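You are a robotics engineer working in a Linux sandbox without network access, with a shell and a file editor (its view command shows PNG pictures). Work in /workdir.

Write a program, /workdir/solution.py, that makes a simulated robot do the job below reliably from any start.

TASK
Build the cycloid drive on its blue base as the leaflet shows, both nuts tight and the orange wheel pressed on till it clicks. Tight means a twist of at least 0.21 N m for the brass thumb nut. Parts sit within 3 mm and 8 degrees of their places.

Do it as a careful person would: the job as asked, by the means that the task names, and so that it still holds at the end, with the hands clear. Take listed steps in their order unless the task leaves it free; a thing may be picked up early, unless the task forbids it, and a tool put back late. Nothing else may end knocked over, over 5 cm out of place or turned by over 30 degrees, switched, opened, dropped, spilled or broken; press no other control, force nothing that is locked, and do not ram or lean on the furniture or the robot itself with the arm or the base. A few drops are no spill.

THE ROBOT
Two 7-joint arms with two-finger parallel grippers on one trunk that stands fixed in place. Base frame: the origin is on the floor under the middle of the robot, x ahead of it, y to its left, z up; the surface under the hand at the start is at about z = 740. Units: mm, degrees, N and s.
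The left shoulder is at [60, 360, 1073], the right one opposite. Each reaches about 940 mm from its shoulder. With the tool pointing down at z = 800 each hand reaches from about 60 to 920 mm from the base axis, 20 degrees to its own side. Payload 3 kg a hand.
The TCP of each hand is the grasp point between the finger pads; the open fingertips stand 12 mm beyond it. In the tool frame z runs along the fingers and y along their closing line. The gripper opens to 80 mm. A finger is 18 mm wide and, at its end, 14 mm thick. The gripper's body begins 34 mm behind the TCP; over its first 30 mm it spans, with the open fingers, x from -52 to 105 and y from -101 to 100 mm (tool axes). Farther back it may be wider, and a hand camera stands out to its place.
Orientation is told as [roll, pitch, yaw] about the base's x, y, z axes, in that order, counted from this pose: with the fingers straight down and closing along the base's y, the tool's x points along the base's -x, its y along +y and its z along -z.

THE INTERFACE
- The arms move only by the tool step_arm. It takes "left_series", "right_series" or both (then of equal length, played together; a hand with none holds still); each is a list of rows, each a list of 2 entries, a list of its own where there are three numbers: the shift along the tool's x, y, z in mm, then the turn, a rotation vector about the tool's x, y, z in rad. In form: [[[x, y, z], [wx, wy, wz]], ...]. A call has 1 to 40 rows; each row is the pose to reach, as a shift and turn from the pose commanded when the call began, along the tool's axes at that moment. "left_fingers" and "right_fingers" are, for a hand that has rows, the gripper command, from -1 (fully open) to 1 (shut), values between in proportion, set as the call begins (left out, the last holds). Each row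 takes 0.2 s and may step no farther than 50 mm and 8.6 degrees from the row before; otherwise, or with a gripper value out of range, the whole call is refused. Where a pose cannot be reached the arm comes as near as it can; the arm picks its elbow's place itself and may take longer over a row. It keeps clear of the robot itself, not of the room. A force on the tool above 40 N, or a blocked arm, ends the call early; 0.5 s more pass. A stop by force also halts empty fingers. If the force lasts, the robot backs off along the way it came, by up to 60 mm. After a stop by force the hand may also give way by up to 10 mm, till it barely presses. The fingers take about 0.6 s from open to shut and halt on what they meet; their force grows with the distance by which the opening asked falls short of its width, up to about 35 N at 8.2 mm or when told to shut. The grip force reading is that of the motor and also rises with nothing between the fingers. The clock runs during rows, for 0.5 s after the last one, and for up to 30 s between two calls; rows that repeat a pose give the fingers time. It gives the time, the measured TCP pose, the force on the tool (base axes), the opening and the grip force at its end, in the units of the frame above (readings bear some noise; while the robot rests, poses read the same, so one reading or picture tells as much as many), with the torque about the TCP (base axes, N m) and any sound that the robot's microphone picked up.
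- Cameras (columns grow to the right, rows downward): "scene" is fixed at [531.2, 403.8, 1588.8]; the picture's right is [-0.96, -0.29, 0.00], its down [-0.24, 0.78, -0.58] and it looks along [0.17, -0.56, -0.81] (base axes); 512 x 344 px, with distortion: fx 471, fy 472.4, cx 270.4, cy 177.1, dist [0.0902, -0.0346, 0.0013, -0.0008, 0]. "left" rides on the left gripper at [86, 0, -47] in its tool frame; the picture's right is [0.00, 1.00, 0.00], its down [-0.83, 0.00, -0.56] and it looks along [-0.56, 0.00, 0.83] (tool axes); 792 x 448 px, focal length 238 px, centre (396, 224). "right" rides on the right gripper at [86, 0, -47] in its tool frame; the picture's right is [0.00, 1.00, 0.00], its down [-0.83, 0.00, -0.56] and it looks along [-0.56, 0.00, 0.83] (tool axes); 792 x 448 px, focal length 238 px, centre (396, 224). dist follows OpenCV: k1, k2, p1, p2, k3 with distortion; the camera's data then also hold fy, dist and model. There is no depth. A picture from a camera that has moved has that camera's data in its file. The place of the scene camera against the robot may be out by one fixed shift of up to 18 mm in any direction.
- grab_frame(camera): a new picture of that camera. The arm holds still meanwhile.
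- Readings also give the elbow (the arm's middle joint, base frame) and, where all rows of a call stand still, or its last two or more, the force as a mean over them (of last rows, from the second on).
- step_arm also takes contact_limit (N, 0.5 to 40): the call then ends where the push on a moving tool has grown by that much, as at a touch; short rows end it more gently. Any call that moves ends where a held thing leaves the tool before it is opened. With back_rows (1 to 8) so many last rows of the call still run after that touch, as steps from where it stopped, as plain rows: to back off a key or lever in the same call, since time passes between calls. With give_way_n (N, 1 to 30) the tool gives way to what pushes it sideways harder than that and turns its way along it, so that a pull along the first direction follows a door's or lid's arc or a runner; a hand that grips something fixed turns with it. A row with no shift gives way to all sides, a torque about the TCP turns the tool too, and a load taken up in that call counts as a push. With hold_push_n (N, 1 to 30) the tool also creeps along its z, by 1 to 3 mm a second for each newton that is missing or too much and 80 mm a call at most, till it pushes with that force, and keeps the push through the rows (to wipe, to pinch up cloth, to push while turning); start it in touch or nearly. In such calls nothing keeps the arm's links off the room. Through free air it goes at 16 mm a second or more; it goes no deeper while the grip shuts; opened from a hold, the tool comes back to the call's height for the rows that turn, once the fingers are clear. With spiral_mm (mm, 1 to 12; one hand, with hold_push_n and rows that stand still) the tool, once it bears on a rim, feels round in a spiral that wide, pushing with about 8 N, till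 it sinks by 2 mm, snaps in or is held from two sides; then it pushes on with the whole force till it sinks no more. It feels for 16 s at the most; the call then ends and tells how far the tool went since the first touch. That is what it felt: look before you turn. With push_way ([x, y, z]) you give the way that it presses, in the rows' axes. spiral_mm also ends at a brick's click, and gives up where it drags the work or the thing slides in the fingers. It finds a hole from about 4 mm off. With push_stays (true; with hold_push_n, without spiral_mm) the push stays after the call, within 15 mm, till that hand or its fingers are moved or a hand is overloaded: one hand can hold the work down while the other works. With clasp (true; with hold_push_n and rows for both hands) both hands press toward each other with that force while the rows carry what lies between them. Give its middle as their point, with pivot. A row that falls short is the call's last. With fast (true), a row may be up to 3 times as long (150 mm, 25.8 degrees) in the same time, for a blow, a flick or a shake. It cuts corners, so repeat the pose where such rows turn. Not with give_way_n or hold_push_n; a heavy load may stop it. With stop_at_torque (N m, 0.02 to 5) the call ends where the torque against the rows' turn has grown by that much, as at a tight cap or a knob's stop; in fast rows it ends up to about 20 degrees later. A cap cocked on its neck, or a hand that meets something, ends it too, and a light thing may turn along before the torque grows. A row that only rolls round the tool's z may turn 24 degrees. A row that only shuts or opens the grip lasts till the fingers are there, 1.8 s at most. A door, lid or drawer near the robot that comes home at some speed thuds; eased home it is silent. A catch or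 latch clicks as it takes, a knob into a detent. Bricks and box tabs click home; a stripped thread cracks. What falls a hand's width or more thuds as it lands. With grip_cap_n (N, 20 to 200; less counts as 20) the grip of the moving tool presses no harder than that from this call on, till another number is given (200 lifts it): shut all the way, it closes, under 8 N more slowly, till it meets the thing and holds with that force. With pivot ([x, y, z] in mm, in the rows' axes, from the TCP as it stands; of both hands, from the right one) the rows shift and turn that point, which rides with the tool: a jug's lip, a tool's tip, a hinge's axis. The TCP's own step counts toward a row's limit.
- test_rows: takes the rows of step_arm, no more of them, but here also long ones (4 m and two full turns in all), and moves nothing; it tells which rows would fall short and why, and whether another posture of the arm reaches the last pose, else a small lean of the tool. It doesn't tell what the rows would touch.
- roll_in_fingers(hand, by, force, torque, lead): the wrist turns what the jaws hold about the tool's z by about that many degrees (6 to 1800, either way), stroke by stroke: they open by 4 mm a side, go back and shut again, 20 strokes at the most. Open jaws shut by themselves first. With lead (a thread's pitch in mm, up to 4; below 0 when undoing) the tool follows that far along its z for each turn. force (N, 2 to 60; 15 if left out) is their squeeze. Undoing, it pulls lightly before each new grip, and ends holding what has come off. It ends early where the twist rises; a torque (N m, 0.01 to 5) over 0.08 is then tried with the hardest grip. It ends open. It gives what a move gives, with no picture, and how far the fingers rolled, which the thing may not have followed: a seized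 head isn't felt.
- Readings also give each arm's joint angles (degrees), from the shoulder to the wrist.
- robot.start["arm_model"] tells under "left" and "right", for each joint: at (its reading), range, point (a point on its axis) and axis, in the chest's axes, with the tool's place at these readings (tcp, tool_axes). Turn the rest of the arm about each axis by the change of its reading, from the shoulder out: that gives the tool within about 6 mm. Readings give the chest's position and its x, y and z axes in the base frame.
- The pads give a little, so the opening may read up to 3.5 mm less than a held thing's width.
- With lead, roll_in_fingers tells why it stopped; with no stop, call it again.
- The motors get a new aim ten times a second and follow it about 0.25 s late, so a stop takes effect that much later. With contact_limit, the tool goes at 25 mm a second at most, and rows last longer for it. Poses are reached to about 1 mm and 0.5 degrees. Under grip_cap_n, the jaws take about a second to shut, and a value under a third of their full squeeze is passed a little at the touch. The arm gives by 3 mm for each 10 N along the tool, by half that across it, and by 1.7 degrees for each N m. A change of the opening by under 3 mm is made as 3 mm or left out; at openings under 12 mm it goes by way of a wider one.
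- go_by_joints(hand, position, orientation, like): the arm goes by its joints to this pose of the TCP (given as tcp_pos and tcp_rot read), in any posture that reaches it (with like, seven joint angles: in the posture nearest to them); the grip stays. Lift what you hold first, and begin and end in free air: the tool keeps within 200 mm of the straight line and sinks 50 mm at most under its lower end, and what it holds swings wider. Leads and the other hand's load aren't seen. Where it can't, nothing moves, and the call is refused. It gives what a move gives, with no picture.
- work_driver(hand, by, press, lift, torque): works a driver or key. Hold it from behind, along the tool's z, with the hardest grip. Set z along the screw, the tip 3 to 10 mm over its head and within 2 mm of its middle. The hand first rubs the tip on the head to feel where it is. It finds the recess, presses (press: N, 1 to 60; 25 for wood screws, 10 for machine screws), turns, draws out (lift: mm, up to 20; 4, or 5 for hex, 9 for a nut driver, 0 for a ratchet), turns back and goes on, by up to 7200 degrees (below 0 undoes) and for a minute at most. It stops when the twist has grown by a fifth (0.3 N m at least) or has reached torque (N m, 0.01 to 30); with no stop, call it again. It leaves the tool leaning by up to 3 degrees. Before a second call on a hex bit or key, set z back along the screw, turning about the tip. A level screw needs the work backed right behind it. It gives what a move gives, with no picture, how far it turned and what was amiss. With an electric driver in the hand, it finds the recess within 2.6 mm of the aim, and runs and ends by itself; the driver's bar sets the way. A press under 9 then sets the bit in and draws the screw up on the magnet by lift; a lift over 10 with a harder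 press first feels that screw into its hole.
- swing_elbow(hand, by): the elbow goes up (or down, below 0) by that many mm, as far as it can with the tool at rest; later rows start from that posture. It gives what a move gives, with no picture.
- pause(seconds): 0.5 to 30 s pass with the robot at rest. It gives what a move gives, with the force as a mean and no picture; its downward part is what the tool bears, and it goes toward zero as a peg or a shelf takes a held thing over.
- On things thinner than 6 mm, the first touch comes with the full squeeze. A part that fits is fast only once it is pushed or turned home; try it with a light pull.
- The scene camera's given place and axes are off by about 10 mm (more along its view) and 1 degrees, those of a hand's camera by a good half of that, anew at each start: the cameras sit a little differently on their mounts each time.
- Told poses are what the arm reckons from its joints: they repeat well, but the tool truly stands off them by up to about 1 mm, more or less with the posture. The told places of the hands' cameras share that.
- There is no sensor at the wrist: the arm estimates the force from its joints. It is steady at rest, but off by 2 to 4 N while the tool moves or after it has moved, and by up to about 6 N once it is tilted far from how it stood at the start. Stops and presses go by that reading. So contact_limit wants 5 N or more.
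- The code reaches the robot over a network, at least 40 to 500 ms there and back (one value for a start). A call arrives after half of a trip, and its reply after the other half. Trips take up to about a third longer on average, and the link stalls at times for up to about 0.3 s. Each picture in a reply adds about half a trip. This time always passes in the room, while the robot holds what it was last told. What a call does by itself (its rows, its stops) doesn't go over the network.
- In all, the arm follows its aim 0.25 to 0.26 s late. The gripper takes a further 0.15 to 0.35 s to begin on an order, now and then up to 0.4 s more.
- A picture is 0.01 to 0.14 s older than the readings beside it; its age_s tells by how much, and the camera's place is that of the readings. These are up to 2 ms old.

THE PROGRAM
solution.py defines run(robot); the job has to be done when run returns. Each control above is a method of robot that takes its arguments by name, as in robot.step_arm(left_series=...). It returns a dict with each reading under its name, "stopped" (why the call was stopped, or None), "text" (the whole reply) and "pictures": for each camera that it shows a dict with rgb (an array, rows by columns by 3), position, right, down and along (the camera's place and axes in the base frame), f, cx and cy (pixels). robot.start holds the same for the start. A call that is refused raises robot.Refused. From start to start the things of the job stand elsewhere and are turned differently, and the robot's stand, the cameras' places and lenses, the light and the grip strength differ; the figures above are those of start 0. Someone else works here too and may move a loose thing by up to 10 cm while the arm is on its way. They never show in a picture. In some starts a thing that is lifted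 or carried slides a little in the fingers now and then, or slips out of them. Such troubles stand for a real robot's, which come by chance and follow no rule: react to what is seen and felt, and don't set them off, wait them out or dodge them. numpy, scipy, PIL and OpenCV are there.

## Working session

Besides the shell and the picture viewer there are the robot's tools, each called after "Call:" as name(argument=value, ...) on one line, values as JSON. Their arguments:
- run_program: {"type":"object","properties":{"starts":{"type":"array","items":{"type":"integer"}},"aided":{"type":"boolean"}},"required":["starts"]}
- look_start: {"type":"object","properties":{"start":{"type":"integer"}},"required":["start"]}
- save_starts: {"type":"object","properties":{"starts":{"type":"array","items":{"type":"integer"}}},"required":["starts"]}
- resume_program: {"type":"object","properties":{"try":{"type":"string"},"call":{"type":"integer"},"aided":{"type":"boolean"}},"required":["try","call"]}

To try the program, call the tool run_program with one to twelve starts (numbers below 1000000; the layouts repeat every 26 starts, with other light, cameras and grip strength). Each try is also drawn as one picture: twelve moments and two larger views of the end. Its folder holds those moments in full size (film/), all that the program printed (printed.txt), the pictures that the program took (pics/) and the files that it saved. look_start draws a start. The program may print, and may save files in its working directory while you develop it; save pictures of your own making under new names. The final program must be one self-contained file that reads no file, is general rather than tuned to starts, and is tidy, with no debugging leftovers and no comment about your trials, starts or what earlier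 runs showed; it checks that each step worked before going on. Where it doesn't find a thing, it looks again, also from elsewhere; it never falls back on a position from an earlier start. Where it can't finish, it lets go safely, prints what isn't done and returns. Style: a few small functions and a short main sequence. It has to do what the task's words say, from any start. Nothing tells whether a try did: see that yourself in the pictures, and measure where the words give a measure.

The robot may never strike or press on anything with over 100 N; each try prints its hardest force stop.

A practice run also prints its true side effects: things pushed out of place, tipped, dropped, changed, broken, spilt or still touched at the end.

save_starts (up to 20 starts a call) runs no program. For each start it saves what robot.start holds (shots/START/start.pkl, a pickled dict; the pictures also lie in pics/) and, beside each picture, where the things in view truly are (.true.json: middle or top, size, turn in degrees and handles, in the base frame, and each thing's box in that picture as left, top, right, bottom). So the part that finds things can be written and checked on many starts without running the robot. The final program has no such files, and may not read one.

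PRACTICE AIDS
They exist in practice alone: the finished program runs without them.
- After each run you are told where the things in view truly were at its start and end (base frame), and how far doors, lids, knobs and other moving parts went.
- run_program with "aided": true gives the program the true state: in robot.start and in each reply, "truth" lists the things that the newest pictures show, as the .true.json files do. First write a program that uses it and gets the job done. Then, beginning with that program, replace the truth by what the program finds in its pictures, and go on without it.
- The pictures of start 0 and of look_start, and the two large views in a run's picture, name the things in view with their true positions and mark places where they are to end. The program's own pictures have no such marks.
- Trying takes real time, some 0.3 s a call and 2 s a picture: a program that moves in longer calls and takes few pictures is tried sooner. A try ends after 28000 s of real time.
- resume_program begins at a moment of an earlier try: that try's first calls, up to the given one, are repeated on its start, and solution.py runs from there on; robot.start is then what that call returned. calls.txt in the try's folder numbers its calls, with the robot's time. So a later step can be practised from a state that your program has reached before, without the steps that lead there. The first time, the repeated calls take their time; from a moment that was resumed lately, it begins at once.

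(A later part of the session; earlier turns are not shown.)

```bash
cd /workdir; ls; wc -l src/*.py; cat build.sh; ls runs | tail -5
```

```text
build.sh
dev
final_027.py
pics
runs
shots
solution.py
src
src_024
src_027
start0
  191 src/a_model.py
  279 src/b_vision.py
  244 src/c_arm.py
  529 src/d_job.py
 1243 total
#!/bin/bash
# build.sh [final]
cd /workdir
if [ "$1" = final ]; then cat src/*.py | grep -v '#DBG' > solution.py; else cat src/*.py dev/dbg.py $1 > solution.py; fi
python -c "import ast;ast.parse(open('solution.py').read())"; wc -l solution.py
031_start107
031_start110
031_start112
032_start109
032_start111
```

```bash
cd /workdir; cat src/a_model.py
```

```text
"""Builds the cycloid drive on its blue base, in the order of the leaflet.

Lengths are in mm, angles in degrees, forces in N and torques in N m.
"""
import re
from contextlib import suppress
from dataclasses import dataclass, replace
from functools import partial
from itertools import product

import cv2
import numpy as np
from scipy.ndimage import maximum_filter1d
from scipy.optimize import least_squares
from scipy.spatial.transform import Rotation

UP = np.array([0.0, 0.0, 1.0])
CORNERS = np.array([[1, 1], [-1, 1], [-1, -1], [1, -1]])


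class Trouble(Exception):
    """A step did not work and cannot be put right."""


def spin(yaw, pitch=0.0):
    """Turn about the vertical, after a lean that swings a downward axis ahead."""
    return Rotation.from_euler("ZY", [yaw, -pitch], degrees=True).as_matrix()


def heading(angle):
    """Level unit vectors for one or more angles."""
    angle = np.radians(angle)
    return np.stack([np.cos(angle), np.sin(angle), 0 * angle], -1)


def bearing(vector):
    return np.degrees(np.arctan2(vector[1], vector[0]))


def wrap(angle, period=360):
    return (angle + period / 2) % period - period / 2


def gap(a, b):
    """Level distance between two points."""
    return np.hypot(a[0] - b[0], a[1] - b[1])


# ---------------------------------------------------------------- the kit

TABLE = 740
STAND = 50           # from the tray's floor to the top of the blue plate
RIM = 7              # the height of the tray's rim over its floor
TRAY_HALF = np.array([155.0, 287.0])
PIN_CIRCLE, POST_SPAN, HOLE_CIRCLE, THROW = 46.0, 70.0, 28.4, 3.45
THREAD = 2150        # the turn that takes a nut from the tip of its post down to the bridge
TIGHT = 0.21


def wall(corners, low, high, count, closed=True):
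    """Edge points (x, y, low, high, normal x, normal y) along a path with the thing on its left."""
    path = np.vstack([corners, corners[:1]]) if closed else np.array(corners, float)
    run = np.r_[0, np.cumsum(np.linalg.norm(np.diff(path, axis=0), axis=1))]
    at = (np.arange(count) + 0.5) / count * run[-1]
    here, behind, ahead = (np.c_[np.interp(at + d, run, path[:, 0]), np.interp(at + d, run, path[:, 1])]
                           for d in (0, -0.3, 0.3))
    way = (ahead - behind) / np.linalg.norm(ahead - behind, axis=1, keepdims=True)
    return np.c_[here, np.full(count, low), np.full(count, high), way[:, 1], -way[:, 0]]


def circle(radius, centre=(0, 0)):
    return np.reshape(radius, (-1, 1)) * heading(np.arange(360.0))[:, :2] + centre[:2]


def drum(radius, low, high, count=40):
    return wall(circle(radius), low, high, count)


def hull(*shapes):
    return cv2.convexHull(np.vstack(shapes).astype(np.float32))[:, 0].astype(float)


def disc_edges():
    turn = np.arange(360.0)
    edges = wall((PIN_CIRCLE * heading(turn + 36) - THROW * heading(6 * turn + 36))[:, :2], 0, 8, 70)
    edges[:, :2] -= 9.5 * edges[:, 4:]
    return edges


def bridge_edges():
    bar = wall(hull(circle(11.8, (-70, 0)), circle(11.8, (70, 0))), 0, 8, 90)
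    boss = drum(21.9, 0, 8)
    return np.vstack([bar[abs(bar[:, 0]) > 20], boss[abs(boss[:, 1]) > 14]])


def ring(outer, inner, height):
    return np.vstack([drum(outer, height, height, 32), wall(circle(inner)[::-1], height, height, 32)])


@dataclass(frozen=True, eq=False)
class Kind:
    name: str
    tone: str             # the colour that its edges enclose
    contrast: float       # the step in that tone which counts as a full edge
    edges: np.ndarray
    columns: tuple        # its bulk as upright cylinders (x, radius, top); the fingers take the first
    grip: float = 0       # height of the TCP over its foot
    period: float = 0     # after this turn its edges look the same; 0 if they are round
    key: float = 0        # after this turn it fits again; 0 if it fits any way round
    count: int = 1
    rest: float = 0       # height of its foot over the tray
    sure: float = 0.75    # the share of its edges that has to show before it is believed in
    on_edge: bool = False  # its edges are rings on its two upright faces

    @property
    def width(self):
        return 2 * self.columns[0][1]

    @property
    def middle(self):
        return self.columns[0][2] / 2

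    @property
    def radius(self):
        return max(abs(x) + radius for x, radius, _ in self.columns)


TRAY = Kind("tray", "beige", 0.12, wall(CORNERS * TRAY_HALF, 0, 3, 100), ((0, 286, 0),), period=180)
PLATE = hull(circle(56.6), circle(11.9, (0, 69.8)), circle(11.9, (0, -69.8)))
BASE = Kind("base", "blue", 0.4, wall(PLATE, -8, 0, 120), ((0, 82, 0),), period=180)
CAM = Kind("cam", "red", 0.6, drum(9.7, 0, 19), ((0, 10, 19),), 16, key=360)
CAM_HOLE = Kind("cam's hole", "dark", 0.3, wall(np.maximum(circle(3.9), [-2.6, -9]) - [THROW, 0], 19, 19, 30),
                ((0, 4, 19),), period=360)
CAM_BEARING = Kind("cam bearing", "dark", 0.35, ring(14.3, 12, 16), ((0, 16, 16),), 15, sure=0.85)
ROLLER = Kind("roller", "light", 0.3, ring(9, 3.8, 17), ((0, 9, 18),), 20.5, count=6, sure=0.88)
DISC = Kind("lobed disc", "yellow", 0.5, disc_edges(), ((0, 20, 18), (0, 40.5, 8)), 22, 72, 72)
HUB = Kind("hub", "green", 0.4, drum(33.7, 18.5, 21.2, 60), ((0, 8.5, 50), (0, 34, 23)), 41, key=72, sure=0.65)
SPACER = Kind("spacer", "dark", 0.6, np.vstack([drum(7.6, 1.4, 25.3), drum(3, 25.5, 25.5, 16)]),
              ((0, 8, 25.5),), 25, count=2)
BRIDGE = Kind("bridge", "purple", 0.3, bridge_edges(),
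              ((0, 21.5, 8), *((x, 12.5, 8) for x in (-70, -56, -42, -28, 28, 42, 56, 70))), 13, 180, 180, rest=10)
TOP_BEARING = Kind("top bearing", "red", 0.25, ring(13.4, 10.3, 10), ((0, 15, 10),), 13.5)
NUT = Kind("nut", "yellow", 0.5, drum(13.4, 5, 14.5), ((0, 14, 15),), 14.5, count=2, sure=0.8)
WHEEL = Kind("wheel", "red", 0.35, drum(22.8, 0.8, 13.5), ((0, 23.5, 14),), 14)
PARTS = BRIDGE, DISC, HUB, WHEEL, TOP_BEARING, CAM, NUT, CAM_BEARING, ROLLER, SPACER


def fallen(kind, length):
    """The same part lying on its side, with its top toward -x. Of a bright one only the lit back counts."""
    radius = kind.radius
    bright = kind.tone == "light"
    edges = wall(CORNERS * [length / 2 - 0.7 * bright, radius - 0.2], 0, 0, 48)
    bulge = np.sqrt(np.maximum(radius ** 2 - edges[:, 1] ** 2, 0.1 * radius ** 2))
    edges[:, 2], edges[:, 3] = radius + np.where(bright & (abs(edges[:, 4]) > 0.5), bulge, -bulge), radius + bulge
    return Kind(f"fallen {kind.name}", kind.tone, 0.8 * kind.contrast, edges, ((0, radius, 2 * radius),),
                14.5, period=180, sure=0.85)


FALLEN = {kind: fallen(kind, length) for kind, length in ((CAM, 19), (ROLLER, 18), (SPACER, 25.5), (NUT, 9.5))}
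FALLEN.update({kind: replace(kind, name=f"fallen {kind.name}", columns=((0, kind.radius, kind.width),),
                             grip=kind.radius, period=180, on_edge=True) for kind in (CAM_BEARING, TOP_BEARING)})
UPTURNED = Kind("upturned nut", NUT.tone, NUT.contrast, drum(13.4, 0.5, 10), ((0, 14, 10.5), (0, 7, 15)), 14.5)


def forms(kind):
    """The ways in which a part may lie. Tipping it over turns each of them into the one before."""
    return [form for form in (kind, FALLEN.get(kind), UPTURNED if kind is NUT else None) if form]


@dataclass(eq=False)
class Thing:
    kind: Kind
    pos: np.ndarray       # the middle of its foot; of the base, the middle of the plate's top
    yaw: float = 0.0
    score: float = 0.0    # the share of its edges that a picture showed

    def at(self, x=0.0, y=0.0, z=0.0):
        return self.pos + spin(self.yaw) @ [x, y, z]

    def columns(self):
        """Rows of (x, y, top, radius)."""
        return [[*self.at(x, 0, top), radius] for x, radius, top in self.kind.columns]

    def matches(self, other):
        alike = self.kind is other.kind and abs(self.pos[2] - other.pos[2]) < 1
        return alike and gap(self.pos, other.pos) < 4 and abs(wrap(self.yaw - other.yaw, self.kind.period or 1)) < 8

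    def overlaps(self, others):
        return any(gap(column, self.pos) < column[3] + 5 for other in others for column in other.columns())
```

```bash
cd /workdir; cat src/b_vision.py
```

```text
# ---------------------------------------------------------------- seeing

CAMERA_PLACE = np.array([86.0, 0.0, -47.0])
CAMERA_AXES = np.array([[0, 1, 0], [-0.8271, 0, -0.5621], [-0.5621, 0, 0.8271]]).T
TONES = {
    "light": lambda r, g, b: np.minimum(np.minimum(r, g), b),
    "dark": lambda r, g, b: -np.maximum(np.maximum(r, g), b),
    "red": lambda r, g, b: r - np.maximum(g, b),
    "green": lambda r, g, b: g - np.maximum(r, b),
    "blue": lambda r, g, b: np.minimum(g, b) - r,
    "yellow": lambda r, g, b: np.minimum(r, g) - b,
    "purple": lambda r, g, b: np.minimum(r, b) - g,
    "beige": lambda r, g, b: np.clip(r - b, 0, 0.5),
}


def sample(image, pixels):
    flat = np.asarray(pixels, np.float32).reshape(-1, 2)
    padded = np.resize(flat, (len(flat) // 1024 + 1, 1024, 2))
    values = cv2.remap(image, padded, None, cv2.INTER_LINEAR, borderMode=cv2.BORDER_REPLICATE)
    return values.reshape(-1, *image.shape[2:])[:len(flat)].reshape(pixels.shape[:-1] + image.shape[2:])


class Shot:
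    """A picture of a hand's camera, with the pose of the tool that it was taken from.

    mount is the camera's error: a shift and a turn in its own axes, and a zoom in per cent.
    """

    def __init__(self, picture, pos, rot, opening, mount):
        self.rgb = cv2.GaussianBlur(picture["rgb"].astype(np.float32), (0, 0), 0.6)
        self.focal, self.centre = picture["f"], np.array([picture["cx"], picture["cy"]])
        self.pos, self.rot, self.opening, self.mount = pos, rot, opening, mount
        self.tones = {}

    def tone(self, name):
        if name not in self.tones:
            self.tones[name] = TONES[name](*cv2.split(np.log(self.rgb + 10)))
        return self.tones[name]

    @property
    def eye(self):
        return self.pos + self.rot @ (CAMERA_PLACE + CAMERA_AXES @ self.mount[:3])

    def project(self, points):
        axes = self.rot @ CAMERA_AXES @ Rotation.from_rotvec(self.mount[3:6], degrees=True).as_matrix()
        seen = (points - self.eye) @ axes
        zoom = self.focal * (1 + self.mount[6] / 100)
        return self.centre + zoom * seen[..., :2] / np.maximum(seen[..., 2:], 1)

    def shows(self, pixels):
        return (abs(pixels - self.centre) < self.centre - 4).all(-1)


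def silhouette(shot, kind, pos, rot):
    """The edge points of a thing as the camera sees them, their outward normals and their tangents."""
    edges = kind.edges
    if kind.on_edge:
        side = np.sign((shot.eye - pos) @ rot[:, 0])
        pos, rot = pos + rot @ [-side * edges[0, 2] / 2, 0, kind.radius], rot @ spin(0, -90 * side)
    eye = (shot.eye - pos) @ rot
    facing = ((eye[:2] - edges[:, :2]) * edges[:, 4:]).sum(1) > 0
    points = np.c_[edges[:, :2], np.where(facing, edges[:, 2], edges[:, 3])]
    normals = np.c_[edges[:, 4:], np.zeros(len(edges))]
    return pos + points @ rot.T, normals @ rot.T, np.cross(UP, normals) @ rot.T


def pad_edges(shot):
    """The same for the dark finger pads."""
    lines = [((9.13, 2, 10.17), (9.13, 7, 10.17), (0, 0, 1)), ((9.13, 9.45, 8), (9.13, 9.45, -4), (0, 1, 0)),
             ((7.5, 8.13, -5.29), (-6, 8.13, -5.29), (0, 1, 0)), ((-7.8, 1.5, -5.29), (-7.8, 6.5, -5.29), (-1, 0, 0))]
    rows = [(np.add(point, [0, shot.opening / 2, 0]) * side, np.multiply(out, side), np.subtract(b, a) * side / 10)
            for a, b, out in lines for side in ([1, 1, 1], [1, -1, 1]) for point in np.linspace(a, b, 8)]
    points, normals, tangents = np.transpose(rows, (1, 0, 2)) @ shot.rot.T
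    return shot.pos + points, normals, tangents


def across(shot, points, normals, tangents):
    """Pixels of edge points, and the unit steps that cross the edges outward in the picture."""
    pixels = shot.project(points)
    steps = (shot.project(points + 0.1 * tangents) - pixels)[:, ::-1] * [1, -1]
    steps *= np.sign(((shot.project(points + 0.1 * normals) - pixels) * steps).sum(1))[:, None]
    return pixels, steps / (np.linalg.norm(steps, axis=1, keepdims=True) + 1e-12)


def find_edges(shot, tone, contrast, edges, reach):
    """Where the edges really lie, within reach pixels: pixels, directions across, and how clearly each shows."""
    pixels, steps = across(shot, *edges)
    offsets = np.arange(-reach - 2.5, reach + 2.6, 0.25)
    lines = pixels[:, None] + offsets[:, None] * steps[:, None]
    tones, colours, offsets = sample(shot.tone(tone), lines), sample(shot.rgb, lines), offsets[5:-5]
    clear = np.clip((tones[:, :-10] - tones[:, 10:]) / contrast, 0, 1) * shot.shows(pixels)[:, None]
    slope = np.linalg.norm(colours[:, 3:-7] - colours[:, 7:-3], axis=2)
    best = np.argmax(clear * np.sqrt(slope) * np.exp(-0.5 * (offsets / reach) ** 2), 1)[:, None]
    crest = np.clip(slope - 0.6 * np.take_along_axis(slope, best, 1), 0, None) * (abs(offsets - offsets[best]) < 1.3)
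    shift = (crest * offsets).sum(1) / (crest.sum(1) + 1e-9)
    return pixels + shift[:, None] * steps, steps, np.take_along_axis(clear, best, 1)[:, 0]


def fit_edges(model, guess, spread, reaches=(3, 2, 1.5)):
    """Varies the numbers in guess, by about spread, till the model's edges lie on those in the pictures.

    model(numbers) lists (shot, tone, contrast, edges). Gives the numbers and the share of edges that fit.
    """
    guess, spread = np.array(guess, float), np.array(spread, float)
    change = np.zeros(len(guess))
    for reach in reaches:
        found = [find_edges(*part, reach) for part in model(guess + change * spread)]
        pixels, steps, clear = (np.concatenate(column) for column in zip(*found))

        def misses(change):
            now = np.concatenate([shot.project(edges[0]) for shot, _, _, edges in model(guess + change * spread)])
            return ((now - pixels) * steps).sum(1)

        def costs(change):
            miss = misses(change) / (0.25 * reach)
            return np.r_[np.sign(miss) * clear * np.sqrt(np.log1p(miss ** 2)), change]

        change = least_squares(costs, change, max_nfev=8).x
    return guess + change * spread, np.mean(clear * (abs(misses(change)) < 1.2))


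def refine(shot, thing, spread=(3, 3, 0.01, 5), reaches=(3, 2, 1.5), riders=()):
    """The thing, moved (x, y, z, yaw) to where the picture shows it and the riders, given in its own axes."""
    kind = thing.kind

    def model(x):
        rot = spin(x[3])
        return [(shot, t.kind.tone, t.kind.contrast, silhouette(shot, t.kind, x[:3] + rot @ t.pos, rot))
                for t in (Thing(kind, np.zeros(3)), *riders)]

    spread = np.multiply(spread, [1, 1, 1, kind.period > 0])
    x, score = fit_edges(model, [*thing.pos, thing.yaw], spread, reaches)
    return Thing(kind, x[:3], x[3], score)


def search(shot, thing, span, turn, finest=1.5):
    """The thing, moved to the best match within span mm and turn degrees, from coarse to fine."""
    kind, tone = thing.kind, shot.tone(thing.kind.tone)
    while span > finest:
        step = span / 5
        shifts = np.mgrid[-5:6, -5:6, 0:1].reshape(3, -1).T * step
        turn_step = np.degrees(step / kind.radius)
        tried = []
        for yaw in thing.yaw + (np.arange(-turn, turn + 1e-6, turn_step) if kind.period else np.zeros(1)):
            points, normals, _ = silhouette(shot, kind, thing.pos, spin(yaw))
            inner, outer = (shot.project(points + side * max(step, 1) * normals + shifts[:, None]) for side in (-1, 1))
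            rise = (sample(tone, inner) - sample(tone, outer)) * shot.shows(inner) / kind.contrast
            scores = np.tanh(rise).mean(1)
            tried.append(Thing(kind, thing.pos + shifts[scores.argmax()], yaw, scores.max()))
        thing = max(tried, key=lambda t: t.score)
        span, turn = 1.5 * step, 1.5 * turn_step
    return thing


def inner_tone(shot, thing):
    points, normals, _ = silhouette(shot, thing.kind, thing.pos, spin(thing.yaw))
    return np.median(sample(shot.tone(thing.kind.tone), shot.project(points - 1.2 * normals)))


def detect(shot, kind, centre, half, least=0.6):
    """All things of a kind that stand at the height of centre, within half (x, y) of it; the clearest first."""
    cell = max(1.5, kind.radius / 15)
    grid = centre + np.moveaxis(np.mgrid[-half[0]:half[0]:cell, -half[1]:half[1]:cell, 0:1][..., 0], 0, -1)
    pixels = shot.project(grid + kind.edges[:, 2:4].mean() * UP)
    tone, shown = sample(shot.tone(kind.tone), pixels), shot.shows(pixels)
    if not shown.any():
        return []
    ground = np.median(tone[shown])
    tone = np.where(shown, tone - ground, 0).astype(np.float32)
    if kind.edges[0, 2] == kind.edges[0, 3] and not kind.on_edge:
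        size = int(kind.radius / cell) + 2
        kernel = np.zeros((2 * size + 1, 2 * size + 1), np.float32)
        for side in (-1, 1):
            spots = np.round((kind.edges[:, :2] + side * kind.edges[:, 4:]) / cell).astype(int) + size
            np.add.at(kernel, tuple(spots.T), -side / len(spots))
        blobs, span = cv2.filter2D(tone, -1, kernel), 3
    else:
        blobs = cv2.GaussianBlur(tone, (0, 0), 0.6 * min(kind.radius, 130) / cell)
        span = np.clip(0.5 * kind.radius, 11 if kind.on_edge else 7, 60)
    peaks = (blobs == cv2.dilate(blobs, np.ones((9, 9)))) & (blobs > 0.2 * kind.contrast)
    found = []
    for seed in grid[peaks][np.argsort(-blobs[peaks])][:30]:
        thing = search(shot, Thing(kind, seed), span, kind.period / 2)
        if thing.score > 0.6 * least and inner_tone(shot, thing) > ground + 0.2 * kind.contrast:
            found.append(refine(shot, thing))
    found = sorted((t for t in found if t.score > least), key=lambda t: -t.score)
    return [t for i, t in enumerate(found) if all(gap(t.pos, u.pos) > kind.radius for u in found[:i])]


def agreed(found, least):
    """Of the things found in several pictures, those on which these agree, the best borne out first."""
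    support = {t: sum(u.score * (1 - gap(t.pos, u.pos) / 20) for u in found if t.matches(u)) for t in found}
    note('agreed', *[(t, support[t]) for t in sorted(found, key=lambda t: -support[t])[:3]]) if found else None  #DBG
    return sorted((t for t in found if support[t] > least), key=lambda t: -support[t])


def cam_yaw(shot, cam):
    """The way from the cam's hole to its middle, or None if the hole doesn't show."""
    hole = search(shot, Thing(CAM_HOLE, cam.pos), 1.6, 180)
    hole = refine(shot, hole, (0.5, 0.5, 0.01, 20), (2, 1.5))
    way = cam.pos - hole.at(-THROW)
    return bearing(way) if hole.score > 0.7 and abs(np.linalg.norm(way) - THROW) < 1.2 else None


def nut_lie(shot, nut):
    """The nut as it lies: upright, upturned or on its edge. Its outline and the place of its dark hole tell."""

    def merit(thing):
        hole, rot = thing.at(z=15), spin(0)
        if thing.kind is FALLEN[NUT]:
            collar_shows = (shot.eye - thing.pos) @ heading(thing.yaw) > 0
            hole, rot = thing.at(10 if collar_shows else -5, 0, 13.7), spin(thing.yaw, 90)
        rings = hole + np.reshape([2, 5], (2, 1, 1)) * heading(np.arange(0.0, 360, 15)) @ rot.T
        inside, around = np.median(sample(shot.tone("dark"), shot.project(rings)), axis=1)
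        believed = thing.kind is nut.kind and abs(wrap(thing.yaw - nut.yaw)) < 90
        return thing.score + 0.5 * np.tanh(inside - around) + 0.1 * believed + 0.04 * (thing.kind is NUT)

    lies = [refine(shot, search(shot, replace(nut, kind=form), 15, 90)) for form in forms(NUT)]
    lies.append(replace(lies[1], yaw=lies[1].yaw + 180))
    note('lie', *[(t, merit(t)) for t in lies])  #DBG
    return max(lies, key=merit)


def pin_scores(shot, hub, yaws):
    """For each yaw of the hub, how plainly the sides of its bright pins show under the flange."""
    axes = hub.pos + HOLE_CIRCLE * heading(yaws[:, None] + 72.0 * np.arange(5))
    points = axes[:, :, None] + np.arange(2.0, 17)[:, None] * UP
    sight = shot.eye - points
    under = points + sight * ((hub.pos[2] + 19 - points[..., 2:]) / sight[..., 2:]) - hub.pos
    open_view = np.linalg.norm(under[..., :2], axis=-1, keepdims=True) > 35
    side = np.cross(UP, sight)
    side /= np.linalg.norm(side, axis=-1, keepdims=True)
    steps = []
    for way in (-side, side):
        inner, outer = (np.log(sample(shot.rgb, shot.project(points + r * way)) + 10) for r in (2.4, 3.6))
        steps.append(np.linalg.norm(((inner - outer) * open_view).sum(2), axis=-1))
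    scores = np.sqrt(steps[0] * steps[1]).sum(1) / (open_view.sum((1, 2, 3)) + 4)
    return scores / scores.mean()


def rough_mount(shot):
    """The camera's shift on its mount, from where it shows the finger pads."""
    points, normals, _ = pad_edges(shot)
    shifts = np.mgrid[-16:16:0.8, -16:16:0.8, -22:22:1.5].reshape(3, -1).T
    moved = points - (shifts @ (shot.rot @ CAMERA_AXES).T)[:, None]
    inner, outer = (sample(shot.tone("dark"), shot.project(moved + side * normals)) for side in (-1, 1))
    return shot.mount + np.r_[shifts[np.tanh((inner - outer) / 0.5).mean(1).argmax()], np.zeros(4)]


def fit_mount(shots, base, base_spread):
    """The camera's mount and the base, fitted together to the pads and the plate in several pictures."""

    def model(x):
        parts = []
        for k, shot in enumerate(shots):
            shot.mount = x[:7]
            place = x[7:10] + x[11 + 3 * k:14 + 3 * k]
            parts += [(shot, "dark", 0.7, pad_edges(shot)),
                      (shot, BASE.tone, BASE.contrast, silhouette(shot, BASE, place, spin(x[10])))]
        return parts

    guess = np.r_[shots[0].mount, base.pos, base.yaw, np.zeros(3 * len(shots))]
    spread = np.r_[[5, 5, 5, 1, 1, 1, 0.3], base_spread, np.full(3 * len(shots), 0.1)]
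    x, score = fit_edges(model, guess, spread, (8, 5, 3, 2, 1.5))
    return x[:7], Thing(BASE, x[7:10], x[10], score)


def find_tray(shots, base):
    """The tray that the base stands on: sought in the first picture, then fitted to all of them."""
    seeds = [Thing(TRAY, base.at(x, y, -STAND), base.yaw) for x in range(-100, 101, 50) for y in range(-150, 151, 50)]
    tray = max((search(shots[0], seed, 30, 4, 10) for seed in seeds), key=lambda t: t.score)

    def model(x):
        return [(shot, TRAY.tone, TRAY.contrast, silhouette(shot, TRAY, x[:3], spin(x[3]))) for shot in shots]

    x, _ = fit_edges(model, [*tray.pos, tray.yaw], (4, 4, 0.01, 1), (5, 3, 2))
    return Thing(TRAY, x[:3], x[3], tray.score)
```

```bash
cd /workdir; cat src/c_arm.py
```

```text
# ---------------------------------------------------------------- the arms

DOWN = np.diag([-1.0, 1.0, -1.0])
TRAVEL = TABLE + 162     # at this height a held part clears all that stands on the tray
REACH = 714              # from the shoulder to the wrist
YAW_STEP = 4
YAWS = np.arange(-300.0, 300, YAW_STEP)


class Slipped(Exception):
    """The part is not in the fingers, or not as it should be."""


class Arm:
    """One arm. Its tool's attitude is a yaw and a pitch about the closing line (see spin)."""

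    def __init__(self, robot, side):
        self.robot, self.side, self.sign = robot, side, 1 if side == "left" else -1
        self.shoulder = np.array([60.0, 360 * self.sign, 1073])
        self.reply, self.mount, self.held = robot.start, np.zeros(7), None
        self.calibrated = self.parked = self.clicked = False
        self.aim, self.aim_rot, self.yaw, self.pitch = self.pos, self.rot, self.read_yaw(), -self.read("tcp_rot")[1]

    def read(self, name):
        return self.reply[f"{self.side}_{name}"]

    @property
    def pos(self):
        return np.array(self.read("tcp_pos"), float)

    @property
    def rot(self):
        return Rotation.from_euler("xyz", self.read("tcp_rot"), degrees=True).as_matrix() @ DOWN

    def read_yaw(self):
        middle = np.mean(self.yaw_range(self.pos))
        return middle + wrap(self.read("tcp_rot")[2] - middle)

    def yaw_range(self, pos):
        return bearing(pos - self.shoulder) - 50 * self.sign + np.array([-153, 153])

    def stretch(self, pos, yaw=0.0, pitch=0.0):
        """How far the wrist is from the shoulder with the tool at this pose, for one or more yaws."""
        axis = np.sin(np.radians(pitch)) * heading(yaw) - np.cos(np.radians(pitch)) * UP
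        wrist = pos - 207 * axis - self.shoulder
        return np.hypot((wrist * axis).sum(-1), np.linalg.norm(np.cross(wrist, axis), axis=-1) - 88)

    def send(self, rows, opening=None, **limits):
        if opening is not None:
            limits[f"{self.side}_fingers"] = float(np.clip(1 - opening / 40, -1, 1))
        self.reply = self.robot.step_arm(**{f"{self.side}_series": rows}, **limits)
        self.clicked |= bool(re.search("^heard.*(snap|click)", self.reply["text"], re.MULTILINE))
        self.parked = False
        note_call(self, len(rows), limits)  #DBG

    def move(self, pos=None, yaw=None, pitch=None, step=45, turn=20, rest=0, opening=None, **limits):
        """Goes straight to a pose, drawn in where that is out of reach. Tells whether it got there unstopped."""
        start = np.r_[self.aim, self.yaw, self.pitch]
        goal = np.r_[self.aim if pos is None else pos, self.yaw if yaw is None else yaw,
                     self.pitch if pitch is None else pitch]
        angle = np.hypot(*(goal - start)[3:])
        count = int(min(np.ceil(max(np.linalg.norm((goal - start)[:3]) / step, angle / turn, 1)), 40 - rest))
        rows, rotvec = [], np.zeros(3)
        for pose in np.linspace(start, goal, count + 1)[1:]:
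            pos, rot = pose[:3], spin(*pose[3:]) @ DOWN
            pos = pos - max(self.stretch(pos, *pose[3:]) - REACH - 2, 0) * heading(bearing(pos - self.shoulder))
            before, rotvec = rotvec, Rotation.from_matrix(self.aim_rot.T @ rot).as_rotvec()
            if before @ rotvec < -0.2:
                rotvec = rotvec * (1 - 2 * np.pi / np.linalg.norm(rotvec))
            rows.append([((pos - self.aim) @ self.aim_rot).tolist(), rotvec.tolist()])
        if angle / count > 7 or step > 45:
            limits["fast"] = True
        self.send(rows + rows[-1:] * rest, opening, **limits)
        arrived = not self.reply["stopped"] and "out of reach" not in self.reply["text"]
        self.aim, self.aim_rot, self.yaw, self.pitch = pos, rot, goal[3], goal[4]
        if not arrived or "hold_push_n" in limits:
            self.aim = self.pos
        if not arrived and angle > 0:
            self.aim_rot, self.yaw, self.pitch = self.rot, self.read_yaw(), -self.read("tcp_rot")[1]
        if arrived and rest and not limits.keys() - {"fast", f"{self.side}_fingers"}:
            self.learn_aim()
        if self.held and self.read("opening") < self.held.kind.width - 5:
            raise Slipped(f"the {self.held.kind.name} left the fingers")
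        return arrived

    def learn_aim(self):
        """At rest in free air the readings tell where the arm's own aim lies, save for some sticking."""
        miss = self.pos - self.aim
        self.aim = self.aim + miss * (0.8 if np.linalg.norm(miss) > 1.2 else 0.4)
        self.aim_rot = Rotation.from_matrix([self.aim_rot, self.rot]).mean([0.6, 0.4]).as_matrix()

    def rise(self, height=TRAVEL, step=40, rest=0):
        if self.aim[2] < height - 3:
            self.move(np.r_[self.aim[:2], height], step=step, rest=rest)

    def travel(self, pos, yaw, pitch=0.0, height=TRAVEL, rest=0, opening=None):
        """Goes up, then across to above pos."""
        self.rise()
        goal = np.r_[pos[:2], height]
        for _ in range(2):
            if self.move(goal, yaw, pitch, 35 if self.held else 60, rest=rest, opening=opening):
                return
        raise Trouble(f"the {self.side} arm is held up on its way")

    def park(self):
        if not self.parked:
            self.travel(self.shoulder + [440, 70 * self.sign, 0], 0, height=TRAVEL + 90)
            self.parked = True

    def fingers(self, opening):
        self.send([[[0, 0, 0], [0, 0, 0]]], opening)

    def press(self, force, rows=3, **limits):
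        """Bears straight down with this force, and gives the height that the tool came to."""
        way = (-UP @ self.aim_rot).tolist()
        self.send([[[0, 0, 0], [0, 0, 0]]] * rows, hold_push_n=force, push_way=way, **limits)
        self.aim = self.pos
        return self.pos[2]

    def look(self):
        picture = self.robot.grab_frame(camera=self.side)["pictures"][self.side]
        note_shot(self)  #DBG
        return Shot(picture, self.pos, self.rot, self.read("opening"), self.mount)

    def look_from(self, pos, yaw, height=TRAVEL):
        self.travel(pos, yaw, height=height, rest=3, opening=80)
        return self.look()

    def take(self, thing):
        """Shuts the fingers on a thing and keeps its place in them, in axes that turn with the tool's yaw."""
        self.fingers(0)
        if not -0.5 < thing.kind.width - self.read("opening") < 2.2 + 0.03 * thing.kind.width:
            raise Slipped(f"the fingers did not shut on the {thing.kind.name}")
        yaw = self.read_yaw()
        self.held = Thing(thing.kind, (thing.pos - self.pos) @ spin(yaw) * [1, 0, 1], thing.yaw - yaw)

    def carried(self):
        """The held thing, where the arm reckons it to be."""
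        yaw = self.read_yaw()
        return Thing(self.held.kind, self.pos + spin(yaw) @ self.held.pos, self.held.yaw + yaw)

    def release(self, width):
        self.held = None
        self.fingers(width + 8)


# ---------------------------------------------------------------- choosing a grasp

def hand_points(opening):
    """Points on the outside of the hand (tool axes), each with the extra nearness that it is allowed from above."""

    def slab(xs, ys, z, allowed=0):
        return [(x, y, z, allowed) for x in xs for y in ys]

    points = []
    for z, outside in ((12, 14.5), (-5, 14.5), (-15, 21), (-25, 27)):
        ys = opening / 2 + np.linspace(0, outside, 4)
        points += slab((-9, 0, 9), np.r_[ys, -ys], z, 4)
    along = np.linspace(-102, 102, 27)
    points += slab((-17, -6, 6, 17), along, -34) + slab((-28, 28), along, -52) + slab((-32, 32), along, -100)
    points += slab((-53, -41, -29), along[11:16], -41) + slab((-53,), along[11:16], -85)
    points += slab((40, 50, 60), (-8, 0, 8), -60) + slab((72, 82, 92, 102), along[10:17], -46)
    return np.array(points + slab((112,), along[10:17], -60) + slab((112,), along[10:17], -90))


def clearance(points, allowed, columns, tray):
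    """For each set of hand points, the least room to the columns, the tray's rim and what stands around it."""
    x, y, z = np.moveaxis((points - tray.pos) @ spin(tray.yaw), -1, 0)
    rim = np.maximum(np.minimum(TRAY_HALF[0] - abs(x), TRAY_HALF[1] - abs(y)) - 7, z - RIM)
    bins = np.maximum(TRAY_HALF[1] + 14 - abs(y), z - np.where(y > 0, 47, 37))
    leaflet = np.maximum(TRAY_HALF[0] + 22 + 0.45 * z - x, y - 260)
    room = np.min([rim, bins, leaflet, z + allowed], axis=0)
    for column_x, column_y, top, radius in columns:
        beside = np.hypot(points[..., 0] - column_x, points[..., 1] - column_y) - radius - 1.5
        room = np.minimum(room, np.maximum(beside, points[..., 2] + allowed - top))
    return room.min(-1)


def grip_height(kind, pitch):
    return kind.grip + 9 * abs(np.sin(np.radians(pitch))) - 12 * (1 - np.cos(np.radians(pitch)))


def pose_costs(arm, thing, yaws, pitch, columns, tray):
    """For each yaw, what speaks against holding the thing where it is; infinite without the least room."""
    least = 0.3 if thing.pos[2] > tray.pos[2] + STAND / 2 else 2.0
    pos = thing.pos + grip_height(thing.kind, pitch) * UP
    low, high = arm.yaw_range(pos)
    stretch = arm.stretch(pos, yaws, pitch)
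    reached = (low <= yaws) & (yaws <= high) & (stretch <= REACH)
    room = np.zeros(len(yaws))
    if reached.any():
        hand = hand_points(thing.kind.width + 10)
        points = pos + np.array([hand[:, :3] @ (spin(yaw, pitch) @ DOWN).T for yaw in yaws[reached]])
        near = [c for c in columns + thing.columns()[1:] if gap(c, pos) < 150 + c[3]]
        room[reached] = clearance(points, hand[:, 3], near, tray)
    return np.where(room > least, 1.5 * np.maximum(6 - room, 0) ** 2 + 0.5 * np.maximum(stretch - 700, 0), np.inf)


@dataclass
class Move:
    cost: float
    arm: Arm
    thing: Thing
    goal: Thing
    pitch: float
    pick_yaw: float
    place_yaw: float
    lift: float = 0       # how much higher than usual the fingers take hold
    tip: float = 0        # the change of pitch on the way, which tips the thing over


def grasp_yaws(thing, tip):
    """The yaws at which a thing may be taken: a fallen one about square to its axis.

    A nut is tipped so that its top comes up; a roller that is only moved may be taken by its ends too.
    """
    if thing.kind not in FALLEN.values():
        return YAWS
    nut, roller = thing.kind is FALLEN[NUT], thing.kind is FALLEN[ROLLER]
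    period = 360 if nut and tip else 90 if roller and not tip else 180
    return YAWS[abs(wrap(YAWS - thing.yaw - 180 * (tip > 0), period)) < (7 if nut else 14)]


def plan_move(arm, thing, goal, pitches, columns, tray, key=0, liked_yaw=0, tip=0):
    """The best way for an arm to carry a thing to its goal, or None."""
    picks = grasp_yaws(thing, tip) - (wrap(goal.yaw - thing.yaw, YAW_STEP) if key else 0)
    turns = YAWS - picks[:, None]
    misfit = abs(wrap(thing.yaw + turns - goal.yaw, key)) > 1 if key else np.zeros(turns.shape, bool)
    best = None
    for pitch in pitches:
        if best and best.cost < abs(pitch):
            break
        costs = pose_costs(arm, replace(goal, kind=thing.kind), YAWS, pitch + tip, columns, tray)
        if thing.kind is HUB:     # its pins show only once it is lifted, so it may need up to half a key's turn more
            costs = maximum_filter1d(costs, key // YAW_STEP + 1)
        costs += 0.04 * abs(YAWS - liked_yaw) + abs(pitch)
        if np.isfinite(costs.min()):
            costs = costs + pose_costs(arm, thing, picks, pitch, columns, tray)[:, None]
            costs += 0.02 * (abs(turns) + abs(picks - arm.yaw)[:, None])
            costs[misfit] = np.inf
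            i, j = np.unravel_index(costs.argmin(), costs.shape)
            if costs[i, j] < (best.cost if best else np.inf):
                best = Move(costs[i, j], arm, thing, goal, pitch, picks[i], YAWS[j], tip=tip)
    return best
```

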